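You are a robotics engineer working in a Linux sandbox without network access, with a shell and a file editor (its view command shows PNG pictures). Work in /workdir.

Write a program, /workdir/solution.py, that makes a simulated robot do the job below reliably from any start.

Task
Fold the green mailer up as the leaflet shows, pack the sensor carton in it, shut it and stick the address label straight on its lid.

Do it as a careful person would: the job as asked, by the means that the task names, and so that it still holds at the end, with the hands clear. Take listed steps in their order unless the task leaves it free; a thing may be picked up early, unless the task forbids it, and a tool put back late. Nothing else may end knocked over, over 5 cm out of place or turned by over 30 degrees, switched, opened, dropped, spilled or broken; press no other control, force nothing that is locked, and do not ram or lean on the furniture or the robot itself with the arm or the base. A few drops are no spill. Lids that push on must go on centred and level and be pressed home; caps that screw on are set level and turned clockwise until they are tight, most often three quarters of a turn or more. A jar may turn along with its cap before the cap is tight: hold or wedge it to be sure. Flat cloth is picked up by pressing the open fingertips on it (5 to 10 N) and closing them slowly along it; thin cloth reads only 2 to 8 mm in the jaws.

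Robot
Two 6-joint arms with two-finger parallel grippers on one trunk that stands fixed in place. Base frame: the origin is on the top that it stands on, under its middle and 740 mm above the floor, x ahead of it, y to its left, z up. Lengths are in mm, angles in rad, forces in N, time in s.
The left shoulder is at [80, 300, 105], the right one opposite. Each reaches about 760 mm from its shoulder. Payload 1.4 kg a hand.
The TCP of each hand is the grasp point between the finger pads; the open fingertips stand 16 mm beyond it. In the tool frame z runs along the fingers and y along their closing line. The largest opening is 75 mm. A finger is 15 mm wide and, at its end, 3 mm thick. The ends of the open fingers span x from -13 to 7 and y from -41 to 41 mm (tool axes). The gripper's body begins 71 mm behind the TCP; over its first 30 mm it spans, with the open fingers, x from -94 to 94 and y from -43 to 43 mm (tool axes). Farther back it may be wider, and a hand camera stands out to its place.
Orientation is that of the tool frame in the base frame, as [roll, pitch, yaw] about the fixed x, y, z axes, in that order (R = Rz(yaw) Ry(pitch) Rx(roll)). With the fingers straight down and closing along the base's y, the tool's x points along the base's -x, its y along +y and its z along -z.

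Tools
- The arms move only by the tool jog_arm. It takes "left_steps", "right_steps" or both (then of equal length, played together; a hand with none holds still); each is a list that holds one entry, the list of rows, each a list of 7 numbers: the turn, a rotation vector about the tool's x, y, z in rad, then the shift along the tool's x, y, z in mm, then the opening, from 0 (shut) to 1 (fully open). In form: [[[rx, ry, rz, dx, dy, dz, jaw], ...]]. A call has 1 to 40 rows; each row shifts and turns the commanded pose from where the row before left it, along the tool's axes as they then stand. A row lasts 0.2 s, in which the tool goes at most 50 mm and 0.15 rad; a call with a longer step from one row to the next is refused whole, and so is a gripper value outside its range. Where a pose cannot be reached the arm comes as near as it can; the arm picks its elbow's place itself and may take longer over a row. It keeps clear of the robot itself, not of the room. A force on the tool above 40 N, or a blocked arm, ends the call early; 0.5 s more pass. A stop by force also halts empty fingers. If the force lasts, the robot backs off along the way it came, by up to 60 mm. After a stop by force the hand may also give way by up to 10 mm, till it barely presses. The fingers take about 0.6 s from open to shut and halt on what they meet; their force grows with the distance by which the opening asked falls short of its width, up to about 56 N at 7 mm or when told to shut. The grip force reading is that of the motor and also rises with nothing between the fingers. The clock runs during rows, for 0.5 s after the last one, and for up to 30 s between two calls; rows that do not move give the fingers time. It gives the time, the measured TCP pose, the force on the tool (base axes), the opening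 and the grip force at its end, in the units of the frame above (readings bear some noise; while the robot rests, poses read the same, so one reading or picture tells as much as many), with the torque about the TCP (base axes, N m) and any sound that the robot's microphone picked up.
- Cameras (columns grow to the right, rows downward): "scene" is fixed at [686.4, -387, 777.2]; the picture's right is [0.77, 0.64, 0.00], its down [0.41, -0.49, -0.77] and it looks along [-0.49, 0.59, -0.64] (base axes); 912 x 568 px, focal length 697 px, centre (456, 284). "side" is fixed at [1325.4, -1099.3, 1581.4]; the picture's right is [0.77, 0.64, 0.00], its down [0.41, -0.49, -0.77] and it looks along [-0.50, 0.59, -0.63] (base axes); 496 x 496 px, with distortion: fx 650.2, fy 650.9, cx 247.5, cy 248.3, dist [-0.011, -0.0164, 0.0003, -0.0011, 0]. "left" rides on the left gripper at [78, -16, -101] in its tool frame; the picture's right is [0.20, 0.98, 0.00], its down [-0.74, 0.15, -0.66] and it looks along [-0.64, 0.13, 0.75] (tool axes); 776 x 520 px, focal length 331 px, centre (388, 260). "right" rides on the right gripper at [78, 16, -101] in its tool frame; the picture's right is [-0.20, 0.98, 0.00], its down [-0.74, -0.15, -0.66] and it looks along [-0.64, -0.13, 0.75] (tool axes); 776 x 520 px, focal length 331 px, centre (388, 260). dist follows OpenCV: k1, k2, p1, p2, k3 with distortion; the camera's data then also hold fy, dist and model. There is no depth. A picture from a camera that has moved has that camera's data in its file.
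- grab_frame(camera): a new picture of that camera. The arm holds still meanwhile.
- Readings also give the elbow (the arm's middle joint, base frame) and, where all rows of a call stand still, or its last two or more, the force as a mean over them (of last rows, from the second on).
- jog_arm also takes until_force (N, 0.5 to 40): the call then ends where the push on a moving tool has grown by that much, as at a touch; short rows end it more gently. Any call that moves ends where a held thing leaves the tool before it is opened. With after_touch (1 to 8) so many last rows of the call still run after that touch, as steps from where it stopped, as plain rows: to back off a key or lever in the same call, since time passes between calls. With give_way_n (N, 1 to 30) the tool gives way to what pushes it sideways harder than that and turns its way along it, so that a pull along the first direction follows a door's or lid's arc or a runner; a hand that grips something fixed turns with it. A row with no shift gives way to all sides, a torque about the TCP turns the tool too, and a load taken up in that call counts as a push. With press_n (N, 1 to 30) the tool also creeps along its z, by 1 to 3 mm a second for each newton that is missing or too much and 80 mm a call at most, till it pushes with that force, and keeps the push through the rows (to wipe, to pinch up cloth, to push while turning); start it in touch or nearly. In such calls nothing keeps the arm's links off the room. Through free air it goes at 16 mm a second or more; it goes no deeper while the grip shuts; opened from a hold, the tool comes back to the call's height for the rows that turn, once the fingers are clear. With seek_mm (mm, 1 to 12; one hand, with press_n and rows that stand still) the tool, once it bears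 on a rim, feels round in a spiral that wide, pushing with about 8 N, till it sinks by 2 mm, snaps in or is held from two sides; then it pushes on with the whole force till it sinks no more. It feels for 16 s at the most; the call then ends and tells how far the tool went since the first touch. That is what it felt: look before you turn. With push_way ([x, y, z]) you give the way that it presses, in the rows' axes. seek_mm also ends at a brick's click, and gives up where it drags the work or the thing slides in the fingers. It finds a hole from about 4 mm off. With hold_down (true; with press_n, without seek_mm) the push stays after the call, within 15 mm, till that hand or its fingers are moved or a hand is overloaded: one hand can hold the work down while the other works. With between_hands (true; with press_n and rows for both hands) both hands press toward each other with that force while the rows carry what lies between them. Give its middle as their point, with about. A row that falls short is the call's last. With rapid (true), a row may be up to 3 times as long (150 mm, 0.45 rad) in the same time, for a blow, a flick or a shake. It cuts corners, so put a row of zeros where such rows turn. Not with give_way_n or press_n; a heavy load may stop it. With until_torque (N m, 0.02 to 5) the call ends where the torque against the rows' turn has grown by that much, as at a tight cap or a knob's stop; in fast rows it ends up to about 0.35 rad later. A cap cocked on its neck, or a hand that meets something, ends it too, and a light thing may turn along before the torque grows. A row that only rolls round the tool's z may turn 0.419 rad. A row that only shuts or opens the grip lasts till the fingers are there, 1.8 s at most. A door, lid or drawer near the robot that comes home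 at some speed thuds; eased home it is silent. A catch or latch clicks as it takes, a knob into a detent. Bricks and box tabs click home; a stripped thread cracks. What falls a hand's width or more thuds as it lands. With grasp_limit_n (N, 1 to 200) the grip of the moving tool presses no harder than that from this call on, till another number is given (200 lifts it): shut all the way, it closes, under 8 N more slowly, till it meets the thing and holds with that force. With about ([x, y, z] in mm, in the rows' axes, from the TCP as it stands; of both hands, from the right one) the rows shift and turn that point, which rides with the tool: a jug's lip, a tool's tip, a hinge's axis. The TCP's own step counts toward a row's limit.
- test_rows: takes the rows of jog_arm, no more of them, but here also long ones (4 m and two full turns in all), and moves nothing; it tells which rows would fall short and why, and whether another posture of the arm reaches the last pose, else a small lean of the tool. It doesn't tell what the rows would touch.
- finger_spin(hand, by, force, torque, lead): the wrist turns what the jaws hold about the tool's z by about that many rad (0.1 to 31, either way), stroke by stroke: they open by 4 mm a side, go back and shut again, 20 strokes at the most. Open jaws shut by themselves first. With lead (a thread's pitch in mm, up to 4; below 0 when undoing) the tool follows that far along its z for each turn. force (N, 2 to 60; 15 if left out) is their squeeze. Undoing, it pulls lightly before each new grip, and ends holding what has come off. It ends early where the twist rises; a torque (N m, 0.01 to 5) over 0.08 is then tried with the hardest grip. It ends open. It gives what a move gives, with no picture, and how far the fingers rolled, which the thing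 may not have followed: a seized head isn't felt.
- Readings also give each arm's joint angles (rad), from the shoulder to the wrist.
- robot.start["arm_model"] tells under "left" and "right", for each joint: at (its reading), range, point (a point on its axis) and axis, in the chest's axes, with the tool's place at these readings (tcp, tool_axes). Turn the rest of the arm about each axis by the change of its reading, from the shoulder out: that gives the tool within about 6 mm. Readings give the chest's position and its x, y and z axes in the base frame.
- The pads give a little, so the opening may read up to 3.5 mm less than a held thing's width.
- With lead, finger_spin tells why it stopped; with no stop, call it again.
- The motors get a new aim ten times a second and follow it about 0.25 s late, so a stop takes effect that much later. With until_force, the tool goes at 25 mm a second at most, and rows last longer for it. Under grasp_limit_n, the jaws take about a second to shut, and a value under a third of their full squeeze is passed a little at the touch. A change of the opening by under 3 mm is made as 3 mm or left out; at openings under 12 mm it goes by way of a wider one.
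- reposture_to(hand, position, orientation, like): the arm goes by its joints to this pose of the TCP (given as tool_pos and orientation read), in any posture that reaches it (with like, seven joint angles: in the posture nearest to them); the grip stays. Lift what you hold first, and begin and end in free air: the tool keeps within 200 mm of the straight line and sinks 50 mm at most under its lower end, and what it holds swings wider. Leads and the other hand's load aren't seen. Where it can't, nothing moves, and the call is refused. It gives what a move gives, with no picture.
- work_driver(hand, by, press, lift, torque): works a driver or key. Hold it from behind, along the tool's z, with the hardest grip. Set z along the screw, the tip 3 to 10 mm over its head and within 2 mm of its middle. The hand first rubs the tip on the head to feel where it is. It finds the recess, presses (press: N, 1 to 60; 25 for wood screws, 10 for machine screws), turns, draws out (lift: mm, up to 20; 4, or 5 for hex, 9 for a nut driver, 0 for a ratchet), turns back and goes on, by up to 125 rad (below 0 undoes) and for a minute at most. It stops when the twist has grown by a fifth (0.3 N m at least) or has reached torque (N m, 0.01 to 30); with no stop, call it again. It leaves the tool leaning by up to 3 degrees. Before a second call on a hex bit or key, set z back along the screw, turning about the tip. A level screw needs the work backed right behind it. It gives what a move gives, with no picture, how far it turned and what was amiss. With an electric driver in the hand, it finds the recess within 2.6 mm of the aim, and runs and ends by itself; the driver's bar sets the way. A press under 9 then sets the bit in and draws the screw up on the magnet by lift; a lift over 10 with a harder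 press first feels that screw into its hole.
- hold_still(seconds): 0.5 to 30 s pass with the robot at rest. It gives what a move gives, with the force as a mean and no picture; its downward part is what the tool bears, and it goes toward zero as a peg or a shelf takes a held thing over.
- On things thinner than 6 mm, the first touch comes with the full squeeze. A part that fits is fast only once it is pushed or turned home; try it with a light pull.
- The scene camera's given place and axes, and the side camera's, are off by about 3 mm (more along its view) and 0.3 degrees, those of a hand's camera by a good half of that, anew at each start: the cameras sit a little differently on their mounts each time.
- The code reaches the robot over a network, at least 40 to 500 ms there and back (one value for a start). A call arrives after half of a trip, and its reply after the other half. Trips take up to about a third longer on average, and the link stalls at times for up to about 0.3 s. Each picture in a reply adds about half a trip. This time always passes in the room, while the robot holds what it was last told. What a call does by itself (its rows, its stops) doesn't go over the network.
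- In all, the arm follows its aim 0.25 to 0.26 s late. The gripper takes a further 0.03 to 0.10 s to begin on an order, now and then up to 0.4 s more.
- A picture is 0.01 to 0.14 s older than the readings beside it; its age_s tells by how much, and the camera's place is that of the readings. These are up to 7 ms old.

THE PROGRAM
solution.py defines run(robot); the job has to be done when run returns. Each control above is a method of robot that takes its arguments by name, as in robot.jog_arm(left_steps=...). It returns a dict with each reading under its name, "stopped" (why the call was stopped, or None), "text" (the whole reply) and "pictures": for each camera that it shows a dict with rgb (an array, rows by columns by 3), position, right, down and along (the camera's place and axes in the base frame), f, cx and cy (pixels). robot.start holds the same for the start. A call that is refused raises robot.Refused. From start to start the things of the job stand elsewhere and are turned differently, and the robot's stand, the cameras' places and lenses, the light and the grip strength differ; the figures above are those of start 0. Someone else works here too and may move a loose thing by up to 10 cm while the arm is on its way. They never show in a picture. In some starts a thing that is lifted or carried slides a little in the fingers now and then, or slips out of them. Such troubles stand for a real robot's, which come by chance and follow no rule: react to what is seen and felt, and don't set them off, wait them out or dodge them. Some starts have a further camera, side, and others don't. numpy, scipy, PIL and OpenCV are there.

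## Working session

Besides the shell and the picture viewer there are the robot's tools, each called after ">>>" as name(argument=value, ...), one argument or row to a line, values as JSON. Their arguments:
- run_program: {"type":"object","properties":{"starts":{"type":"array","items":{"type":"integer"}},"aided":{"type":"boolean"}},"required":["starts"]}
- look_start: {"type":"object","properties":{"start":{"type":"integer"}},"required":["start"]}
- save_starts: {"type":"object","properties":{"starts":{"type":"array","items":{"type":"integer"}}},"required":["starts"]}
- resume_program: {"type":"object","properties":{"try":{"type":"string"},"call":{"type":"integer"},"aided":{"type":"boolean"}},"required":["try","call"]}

Start 0 reads:
t: 0.0
left_tool_pos: [396.1, 296.5, 117.0]
left_orientation: [-3.137, -0.017, 3.142]
left_contact_force: [0.5, 0.2, 0.1]
left_ft_torque: [-0.04, -0.02, -0.03]
left_finger_gap: 75.0
left_gripper_force: 0.0
left_joint angles: [0.007, 0.438, 0.0, 1.323, 1.396, 1.566, 0.007]
left_elbow: [192.2, 299.1, 344.0]
right_tool_pos: [395.8, -296.9, 122.4]
right_orientation: [3.138, -0.028, 3.14]
right_contact_force: [0.8, 0.2, 0.6]
right_ft_torque: [0.03, 0.0, 0.0]
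right_finger_gap: 75.0
right_gripper_force: 0.0
right_joint angles: [0.007, 0.452, 0.0, 1.286, 1.433, 1.567, 0.007]
right_elbow: [195.1, -299.0, 342.8]
chest position: [-0.0, -0.0, 104.9]
chest axes: [[1.0, 0.0, 0.0], [0.0, 1.0, 0.0], [0.0, 0.0, 1.0]]
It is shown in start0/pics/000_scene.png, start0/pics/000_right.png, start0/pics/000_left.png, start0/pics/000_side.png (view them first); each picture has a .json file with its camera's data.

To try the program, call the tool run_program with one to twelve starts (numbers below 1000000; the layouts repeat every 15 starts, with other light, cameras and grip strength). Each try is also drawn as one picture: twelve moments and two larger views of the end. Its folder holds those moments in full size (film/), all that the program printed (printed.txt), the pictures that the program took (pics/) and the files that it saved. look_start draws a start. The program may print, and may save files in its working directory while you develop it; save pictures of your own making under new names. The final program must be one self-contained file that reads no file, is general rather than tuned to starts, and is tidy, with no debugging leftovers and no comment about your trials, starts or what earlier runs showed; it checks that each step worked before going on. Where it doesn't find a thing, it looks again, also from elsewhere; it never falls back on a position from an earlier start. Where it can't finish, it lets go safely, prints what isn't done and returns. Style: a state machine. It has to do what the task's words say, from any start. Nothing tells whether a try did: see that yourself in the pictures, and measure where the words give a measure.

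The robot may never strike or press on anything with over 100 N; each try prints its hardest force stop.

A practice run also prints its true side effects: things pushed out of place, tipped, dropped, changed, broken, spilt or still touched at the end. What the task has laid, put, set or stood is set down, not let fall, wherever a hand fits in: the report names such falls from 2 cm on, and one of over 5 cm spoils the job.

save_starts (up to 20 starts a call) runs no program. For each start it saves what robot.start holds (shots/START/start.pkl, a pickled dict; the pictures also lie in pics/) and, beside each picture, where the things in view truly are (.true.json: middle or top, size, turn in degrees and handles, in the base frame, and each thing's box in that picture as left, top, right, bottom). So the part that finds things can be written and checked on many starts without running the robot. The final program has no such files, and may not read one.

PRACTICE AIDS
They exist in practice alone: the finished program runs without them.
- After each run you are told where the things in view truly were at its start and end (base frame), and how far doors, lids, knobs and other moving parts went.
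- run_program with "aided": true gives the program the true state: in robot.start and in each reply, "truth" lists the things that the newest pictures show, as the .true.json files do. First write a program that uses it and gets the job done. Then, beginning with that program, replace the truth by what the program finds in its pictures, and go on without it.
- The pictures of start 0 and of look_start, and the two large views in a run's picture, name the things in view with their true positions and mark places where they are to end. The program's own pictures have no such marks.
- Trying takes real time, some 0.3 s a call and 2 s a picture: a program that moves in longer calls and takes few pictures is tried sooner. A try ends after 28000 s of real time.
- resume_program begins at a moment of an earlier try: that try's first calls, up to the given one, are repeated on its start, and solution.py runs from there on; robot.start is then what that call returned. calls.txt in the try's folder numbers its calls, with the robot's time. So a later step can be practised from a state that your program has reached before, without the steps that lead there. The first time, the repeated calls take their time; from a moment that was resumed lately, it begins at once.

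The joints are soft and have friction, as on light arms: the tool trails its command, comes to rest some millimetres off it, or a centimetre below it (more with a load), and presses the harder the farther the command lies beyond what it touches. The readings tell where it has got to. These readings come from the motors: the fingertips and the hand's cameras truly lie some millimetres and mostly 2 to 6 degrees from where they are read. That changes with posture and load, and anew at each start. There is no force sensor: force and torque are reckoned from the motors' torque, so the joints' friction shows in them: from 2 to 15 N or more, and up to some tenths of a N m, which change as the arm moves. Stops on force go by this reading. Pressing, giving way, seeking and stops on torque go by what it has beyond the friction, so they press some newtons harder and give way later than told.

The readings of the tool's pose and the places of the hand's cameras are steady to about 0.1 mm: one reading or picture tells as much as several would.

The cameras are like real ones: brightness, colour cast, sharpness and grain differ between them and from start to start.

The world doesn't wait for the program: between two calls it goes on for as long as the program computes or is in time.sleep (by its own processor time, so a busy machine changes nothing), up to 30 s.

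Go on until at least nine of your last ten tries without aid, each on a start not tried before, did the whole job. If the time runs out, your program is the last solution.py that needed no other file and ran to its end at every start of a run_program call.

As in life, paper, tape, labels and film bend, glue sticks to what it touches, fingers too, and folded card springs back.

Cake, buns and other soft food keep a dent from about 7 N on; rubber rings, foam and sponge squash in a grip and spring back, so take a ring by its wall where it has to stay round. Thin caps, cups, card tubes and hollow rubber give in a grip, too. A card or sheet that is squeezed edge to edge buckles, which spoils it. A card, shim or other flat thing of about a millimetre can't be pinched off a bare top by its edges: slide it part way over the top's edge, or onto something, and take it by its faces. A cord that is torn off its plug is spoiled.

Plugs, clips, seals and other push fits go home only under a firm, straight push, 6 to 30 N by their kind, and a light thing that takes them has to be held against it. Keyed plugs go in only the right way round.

```bash
cd /workdir; ls -laR . | head -50; cat start0/pics/*.json; nproc; free -g; python3 -V
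```

```text
.:
total 16
drwxr-xr-x  4 agent agent 4096 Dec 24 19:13 .
drwxr-xr-x 22 root  root  4096 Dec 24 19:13 ..
drwxr-xr-x  2 agent agent 4096 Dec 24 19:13 pics
drwxr-xr-x  3 agent agent 4096 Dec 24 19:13 start0

./pics:
total 8
drwxr-xr-x 2 agent agent 4096 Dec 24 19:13 .
drwxr-xr-x 4 agent agent 4096 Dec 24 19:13 ..

./start0:
total 12
drwxr-xr-x 3 agent agent 4096 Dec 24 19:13 .
drwxr-xr-x 4 agent agent 4096 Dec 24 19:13 ..
drwxr-xr-x 2 agent agent 4096 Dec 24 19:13 pics

./start0/pics:
total 2132
drwxr-xr-x 2 agent agent   4096 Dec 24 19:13 .
drwxr-xr-x 3 agent agent   4096 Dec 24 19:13 ..
-rw-r--r-- 1 agent agent    193 Jan  1  1970 000_left.json
-rw-r--r-- 1 agent agent 576537 Jan  1  1970 000_left.png
-rw-r--r-- 1 agent agent    196 Jan  1  1970 000_right.json
-rw-r--r-- 1 agent agent 506429 Jan  1  1970 000_right.png
-rw-r--r-- 1 agent agent    192 Jan  1  1970 000_scene.json
-rw-r--r-- 1 agent agent 702712 Jan  1  1970 000_scene.png
-rw-r--r-- 1 agent agent    275 Jan  1  1970 000_side.json
-rw-r--r-- 1 agent agent 367020 Jan  1  1970 000_side.png
{"position": [320.3, 281.0, 219.3], "right": [-0.203, 0.9792, -0.0007], "down": [0.7493, 0.1557, 0.6438], "along": [0.6304, 0.13, -0.7653], "f": 331.4, "cx": 388.0, "cy": 260.0, "age_s": 0.087}{"position": [322.4, -281.5, 225.6], "right": [0.204, 0.979, -0.0022], "down": [0.7567, -0.1563, 0.6349], "along": [0.6213, -0.1311, -0.7726], "f": 331.4, "cx": 388.0, "cy": 260.0, "age_s": 0.112}{"position": [686.4, -387.0, 777.2], "right": [0.77, 0.638, 0.0], "down": [0.4058, -0.4898, -0.7716], "along": [-0.4923, 0.5942, -0.6361], "f": 696.7, "cx": 456.0, "cy": 284.0, "age_s": 0.081}{"position": [1325.4, -1099.3, 1581.4], "right": [0.7668, 0.6419, 0.0], "down": [0.4066, -0.4857, -0.7738], "along": [-0.4967, 0.5933, -0.6334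], "f": 650.2, "cx": 247.5, "cy": 248.3, "fy": 650.9, "dist": [-0.011, -0.0164, 0.0003, -0.0011, 0], "model": "radial", "age_s": 0.1}2
               total        used        free      shared  buff/cache   available
Mem:               3           0           3           0           0           3
Swap:              0           0           0
Python 3.13.15
```

View /workdir/start0/pics/000_scene.png

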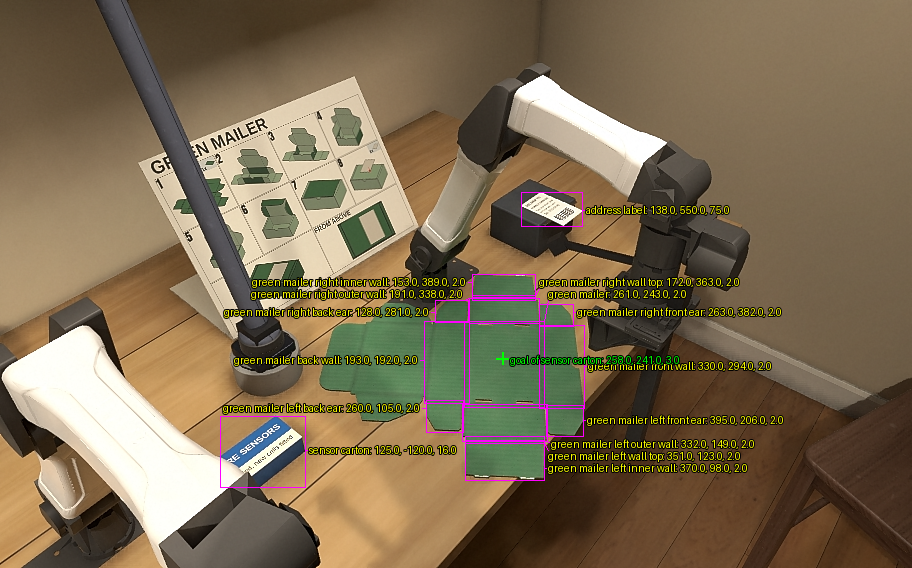

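View /workdir/start0/pics/000_right.png

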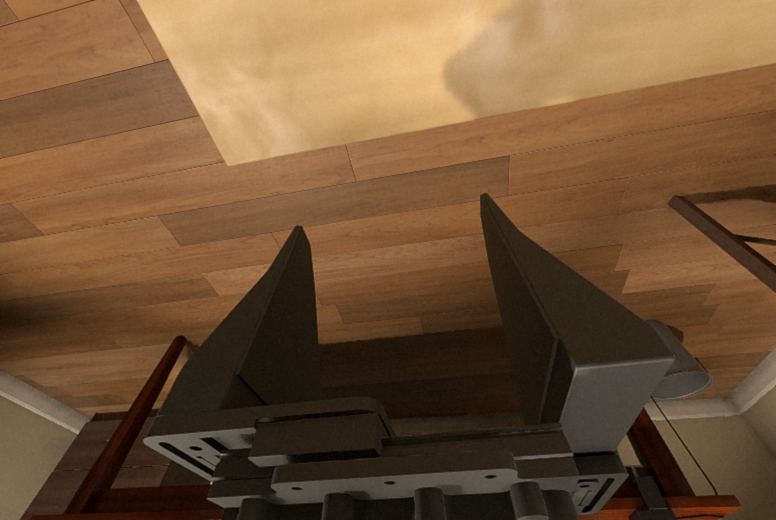

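View /workdir/start0/pics/000_left.png

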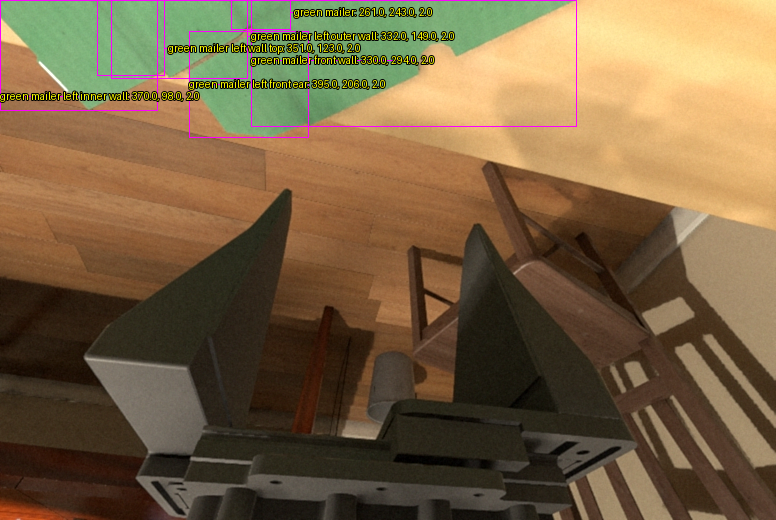

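View /workdir/start0/pics/000_side.png

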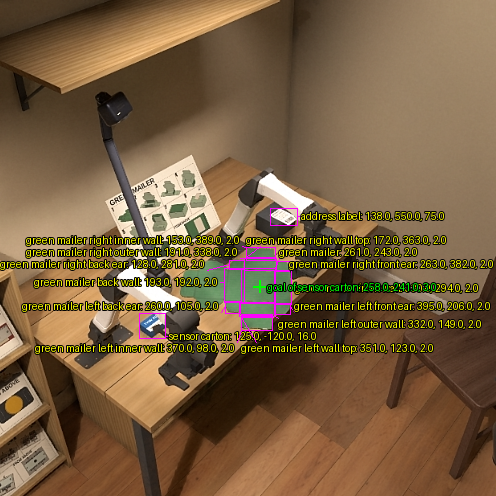

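>>> save_starts(
  starts=[0,1,2,3,4,5,6,7,8,9,10,11,12,13,14],
)

```text
shots/0: start.pkl, pics/000_scene.true.json, pics/000_right.true.json, pics/000_left.true.json, pics/000_side.true.json
shots/1: start.pkl, pics/000_scene.true.json, pics/000_right.true.json, pics/000_left.true.json, pics/000_side.true.json
shots/2: start.pkl, pics/000_scene.true.json, pics/000_right.true.json, pics/000_left.true.json, pics/000_side.true.json
shots/3: start.pkl, pics/000_scene.true.json, pics/000_right.true.json, pics/000_left.true.json, pics/000_side.true.json
shots/4: start.pkl, pics/000_scene.true.json, pics/000_right.true.json, pics/000_left.true.json, pics/000_side.true.json
shots/5: start.pkl, pics/000_scene.true.json, pics/000_right.true.json, pics/000_left.true.json, pics/000_side.true.json
shots/6: start.pkl, pics/000_scene.true.json, pics/000_right.true.json, pics/000_left.true.json, pics/000_side.true.json
shots/7: start.pkl, pics/000_scene.true.json, pics/000_right.true.json, pics/000_left.true.json, pics/000_side.true.json
shots/8: start.pkl, pics/000_scene.true.json, pics/000_right.true.json, pics/000_left.true.json, pics/000_side.true.json
shots/9: start.pkl, pics/000_scene.true.json, pics/000_right.true.json, pics/000_left.true.json, pics/000_side.true.json
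shots/10: start.pkl, pics/000_scene.true.json, pics/000_right.true.json, pics/000_left.true.json, pics/000_side.true.json
shots/11: start.pkl, pics/000_scene.true.json, pics/000_right.true.json, pics/000_left.true.json, pics/000_side.true.json
shots/12: start.pkl, pics/000_scene.true.json, pics/000_right.true.json, pics/000_left.true.json, pics/000_side.true.json
shots/13: start.pkl, pics/000_scene.true.json, pics/000_right.true.json, pics/000_left.true.json, pics/000_side.true.json
shots/14: start.pkl, pics/000_scene.true.json, pics/000_right.true.json, pics/000_left.true.json, pics/000_side.true.json
```

```bash
cd /workdir; ls shots/0 shots/0/pics; cat shots/0/pics/000_scene.true.json; python3 -c "
import pickle
d=pickle.load(open('shots/0/start.pkl','rb'))
for k,v in d.items():
    if k=='pictures':
        for c,p in v.items(): print(c,{a:(b.shape if hasattr(b,'shape') and b.ndim>1 else b) for a,b in p.items()})
    else: print(k,v)
"; pip list 2>/dev/null
```

```text
shots/0:
pics
start.pkl

shots/0/pics:
000_left.json
000_left.png
000_left.true.json
000_right.json
000_right.png
000_right.true.json
000_scene.json
000_scene.png
000_scene.true.json
000_side.json
000_side.png
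000_side.true.json
{"time_s": 0.0, "things": [{"name": "green mailer", "centre": [261.0, 243.0, 2.0], "size": [176.0, 113.0, 3.0], "yaw": 127.0, "tilt": 0, "foot_top_z": [0.0, 3.0], "box": [464, 321, 544, 407]}, {"name": "sensor carton", "centre": [125.0, -120.0, 16.0], "size": [115.0, 56.0, 32.0], "yaw": 89.0, "tilt": 0, "foot_top_z": [0.0, 32.0], "box": [220, 416, 305, 487]}, {"name": "green mailer inside", "top": [258.0, 241.0, 3.0], "size": [132.0, 86.0], "yaw": 127.0}, {"name": "address label", "centre": [138.0, 550.0, 75.0], "size": [62.0, 94.0, 0.0], "yaw": 89.0, "tilt": 0, "foot_top_z": [74.0, 76.0], "box": [521, 192, 582, 226]}, {"name": "green mailer front wall", "centre": [330.0, 294.0, 2.0], "moves": "turns", "axis": [0.6, -0.8, 0.0], "pivot": [307.0, 277.0, 2.0], "now": 0.0, "shut_open": [90.0, 0.0], "box": [539, 325, 584, 408]}, {"name": "green mailer left front ear", "centre": [395.0, 206.0, 2.0], "handles": [[403.0, 188.0, 2.0]], "moves": "turns", "axis": [-0.8, -0.6, 0.0], "pivot": [381.0, 227.0, 2.0], "now": -0.0, "shut_open": [90.0, 0.0], "box": [546, 405, 583, 436]}, {"name": "green mailer right front ear", "centre": [263.0, 382.0, 2.0], "handles": [[248.0, 395.0, 2.0]], "moves": "turns", "axis": [0.8, 0.6, 0.0], "pivot": [280.0, 363.0, 2.0], "now": -0.0, "shut_open": [90.0, 0.0], "box": [539, 304, 573, 326]}, {"name": "green mailer left outer wall", "centre": [332.0, 149.0, 2.0], "moves": "turns", "axis": [-0.8, -0.6, 0.0], "pivot": [314.0, 173.0, 2.0], "now": -0.0, "shut_open": [90.0, 0.0], "box": [462, 404, 547, 441]}, {"name": "green mailer left wall top", "centre": [351.0, 123.0, 2.0], "moves": "turns", "axis": [-0.8, -0.6, 0.0], "pivot": [349.0, 126.0, 2.0], "now": 0.0, "shut_open": [90.0, 0.0], "box": [465, 436, 544, 443]}, {"name": "green mailer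 left inner wall", "centre": [370.0, 98.0, 2.0], "handles": [[383.0, 81.0, 2.0]], "moves": "turns", "axis": [-0.8, -0.6, 0.0], "pivot": [353.0, 121.0, 2.0], "now": 0.0, "shut_open": [90.0, 0.0], "box": [465, 440, 544, 480]}, {"name": "green mailer right outer wall", "centre": [191.0, 338.0, 2.0], "moves": "turns", "axis": [0.8, 0.6, 0.0], "pivot": [209.0, 314.0, 2.0], "now": -0.0, "shut_open": [90.0, 0.0], "box": [469, 298, 539, 323]}, {"name": "green mailer back wall", "centre": [193.0, 192.0, 2.0], "moves": "turns", "axis": [-0.6, 0.8, 0.0], "pivot": [216.0, 210.0, 2.0], "now": -0.0, "shut_open": [90.0, 0.0], "box": [424, 321, 469, 403]}, {"name": "green mailer left back ear", "centre": [260.0, 105.0, 2.0], "handles": [[275.0, 92.0, 2.0]], "moves": "turns", "axis": [-0.8, -0.6, 0.0], "pivot": [243.0, 124.0, 2.0], "now": 0.0, "shut_open": [90.0, 0.0], "box": [426, 400, 463, 432]}, {"name": "green mailer right wall top", "centre": [172.0, 363.0, 2.0], "moves": "turns", "axis": [0.8, 0.6, 0.0], "pivot": [174.0, 361.0, 2.0], "now": 0.0, "shut_open": [90.0, 0.0], "box": [472, 295, 535, 300]}, {"name": "green mailer right inner wall", "centre": [153.0, 389.0, 2.0], "handles": [[140.0, 406.0, 2.0]], "moves": "turns", "axis": [0.8, 0.6, 0.0], "pivot": [170.0, 366.0, 2.0], "now": 0.0, "shut_open": [90.0, 0.0], "box": [472, 274, 535, 297]}, {"name": "green mailer right back ear", "centre": [128.0, 281.0, 2.0], "handles": [[120.0, 299.0, 2.0]], "moves": "turns", "axis": [0.8, 0.6, 0.0], "pivot": [142.0, 260.0, 2.0], "now": 0.0, "shut_open": [90.0, 0.0], "box": [435, 300, 468, 322]}]}stopped None
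text t: 0.0
left_tool_pos: [396.1, 296.5, 117.0]
left_orientation: [-3.137, -0.017, 3.142]
left_contact_force: [0.5, 0.2, 0.1]
left_ft_torque: [-0.04, -0.02, -0.03]
left_finger_gap: 75.0
left_gripper_force: 0.0
left_joint angles: [0.007, 0.438, 0.0, 1.323, 1.396, 1.566, 0.007]
left_elbow: [192.2, 299.1, 344.0]
right_tool_pos: [395.8, -296.9, 122.4]
right_orientation: [3.138, -0.028, 3.14]
right_contact_force: [0.8, 0.2, 0.6]
right_ft_torque: [0.03, 0.0, 0.0]
right_finger_gap: 75.0
right_gripper_force: 0.0
right_joint angles: [0.007, 0.452, 0.0, 1.286, 1.433, 1.567, 0.007]
right_elbow: [195.1, -299.0, 342.8]
chest position: [-0.0, -0.0, 104.9]
chest axes: [[1.0, 0.0, 0.0], [0.0, 1.0, 0.0], [0.0, 0.0, 1.0]]
t 0.0
left_tool_pos [396.1, 296.5, 117.0]
left_orientation [-3.137, -0.017, 3.142]
left_contact_force [0.5, 0.2, 0.1]
left_ft_torque [-0.04, -0.02, -0.03]
left_finger_gap 75.0
left_gripper_force 0.0
left_joint angles [0.007, 0.438, 0.0, 1.323, 1.396, 1.566, 0.007]
left_elbow [192.2, 299.1, 344.0]
right_tool_pos [395.8, -296.9, 122.4]
right_orientation [3.138, -0.028, 3.14]
right_contact_force [0.8, 0.2, 0.6]
right_ft_torque [0.03, 0.0, 0.0]
right_finger_gap 75.0
right_gripper_force 0.0
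right_joint angles [0.007, 0.452, 0.0, 1.286, 1.433, 1.567, 0.007]
right_elbow [195.1, -299.0, 342.8]
chest position [-0.0, -0.0, 104.9]
chest axes [[1.0, 0.0, 0.0], [0.0, 1.0, 0.0], [0.0, 0.0, 1.0]]
scene {'position': array([ 686.4, -387. ,  777.2]), 'right': array([0.77 , 0.638, 0.   ]), 'down': array([ 0.4058, -0.4898, -0.7716]), 'along': array([-0.4923,  0.5942, -0.6361]), 'f': 696.7, 'cx': 456.0, 'cy': 284.0, 'age_s': 0.081, 'rgb': (568, 912, 3)}
right {'position': array([ 322.4, -281.5,  225.6]), 'right': array([ 0.204 ,  0.979 , -0.0022]), 'down': array([ 0.7567, -0.1563,  0.6349]), 'along': array([ 0.6213, -0.1311, -0.7726]), 'f': 331.4, 'cx': 388.0, 'cy': 260.0, 'age_s': 0.112, 'rgb': (520, 776, 3)}
left {'position': array([320.3, 281. , 219.3]), 'right': array([-2.030e-01,  9.792e-01, -7.000e-04]), 'down': array([0.7493, 0.1557, 0.6438]), 'along': array([ 0.6304,  0.13  , -0.7653]), 'f': 331.4, 'cx': 388.0, 'cy': 260.0, 'age_s': 0.087, 'rgb': (520, 776, 3)}
side {'position': array([ 1325.4, -1099.3,  1581.4]), 'right': array([0.7668, 0.6419, 0.    ]), 'down': array([ 0.4066, -0.4857, -0.7738]), 'along': array([-0.4967,  0.5933, -0.6334]), 'f': 650.2, 'cx': 247.5, 'cy': 248.3, 'fy': 650.9, 'dist': array([-0.011 , -0.0164,  0.0003, -0.0011,  0.    ]), 'model': 'radial', 'age_s': 0.1, 'rgb': (496, 496, 3)}
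arm_model {'left': {'at': [0.00663, 0.4386, 0.0, 1.32313, 1.39661, 1.56573, 0.00663], 'range': [[-2.58309, 3.01942], [-1.53589, 2.05949], [0.0, 0.0], [0.03491, 3.05433], [-1.53589, 1.53589], [0.03491, 3.10669], [-2.05949, 2.05949]], 'point': [[60.0, 300.0, -40.9], [80.0, 299.8, 0.0], [80.0, 299.8, 0.0], [192.1, 299.1, 239.0], [444.0, 297.4, 251.5], [482.3, 297.2, 176.8], [442.2, 297.3, 142.2]], 'axis': [[0.0, 0.0, -1.0], [0.0067, 1.0, 0.0], [0.0, 0.0, 0.0], [0.0067, 1.0, 0.0], [0.0067, 1.0, 0.0], [0.9998, -0.0067, -0.0166], [0.0167, 0.005, 0.9998]], 'slides': [False, False, False, False, False, False, False], 'tcp': [396.0, 296.6, 11.9], 'tool_axes': [[-0.9999, 0.0001, 0.0167], [0.0, 1.0, -0.005], [-0.0167, -0.005, -0.9998]]}, 'right': {'at': [0.00663, 0.45152, 0.0, 1.28561, 1.43326, 1.56765, 0.00768], 'range': [[-2.58309, 3.01942], [-1.53589, 2.05949], [0.0, 0.0], [0.03491, 3.05433], [-1.53589, 1.53589], [0.03491, 3.10669], [-2.05949, 2.05949]], 'point': [[60.0, -300.0, -40.9], [80.0, -299.8, 0.0], [80.0, -299.8, 0.0], [195.2, -299.1, 237.6], [446.7, -297.4, 256.2], [484.1, -297.2, 181.1], [443.6, -297.4, 146.9]], 'axis': [[0.0, 0.0, 1.0], [-0.0066, 1.0, 0.0], [0.0, 0.0, 0.0], [-0.0066, 1.0, 0.0], [-0.0066, 1.0, 0.0], [-0.9996, -0.0066, 0.0288], [-0.0288, 0.0029, -0.9996]], 'slides': [False, False, False, False, False, False, False], 'tcp': [395.8, -296.9, 17.3], 'tool_axes': [[-0.9996, 0.001, 0.0288], [0.0011, 1.0, 0.0028], [-0.0288, 0.0029, -0.9996]]}}
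```

```bash
cd /workdir; mkdir -p v; python3 -c "
from PIL import Image
for j,rng in enumerate([range(0,6),range(6,12),range(12,15)]):
    M=Image.new('RGB',(912*2,568*3))
    for i,s in enumerate(rng):
        im=Image.open(f'shots/{s}/pics/000_scene.png'); print(s,im.size)
        M.paste(im,((i%2)*912,(i//2)*568))
    M.save(f'v/m{j}.png')
"
```

```text
0 (912, 568)
1 (912, 568)
2 (912, 568)
3 (912, 568)
4 (912, 568)
5 (912, 568)
6 (912, 568)
7 (912, 568)
8 (912, 568)
9 (912, 568)
10 (912, 568)
11 (912, 568)
12 (912, 568)
13 (912, 568)
14 (912, 568)
```

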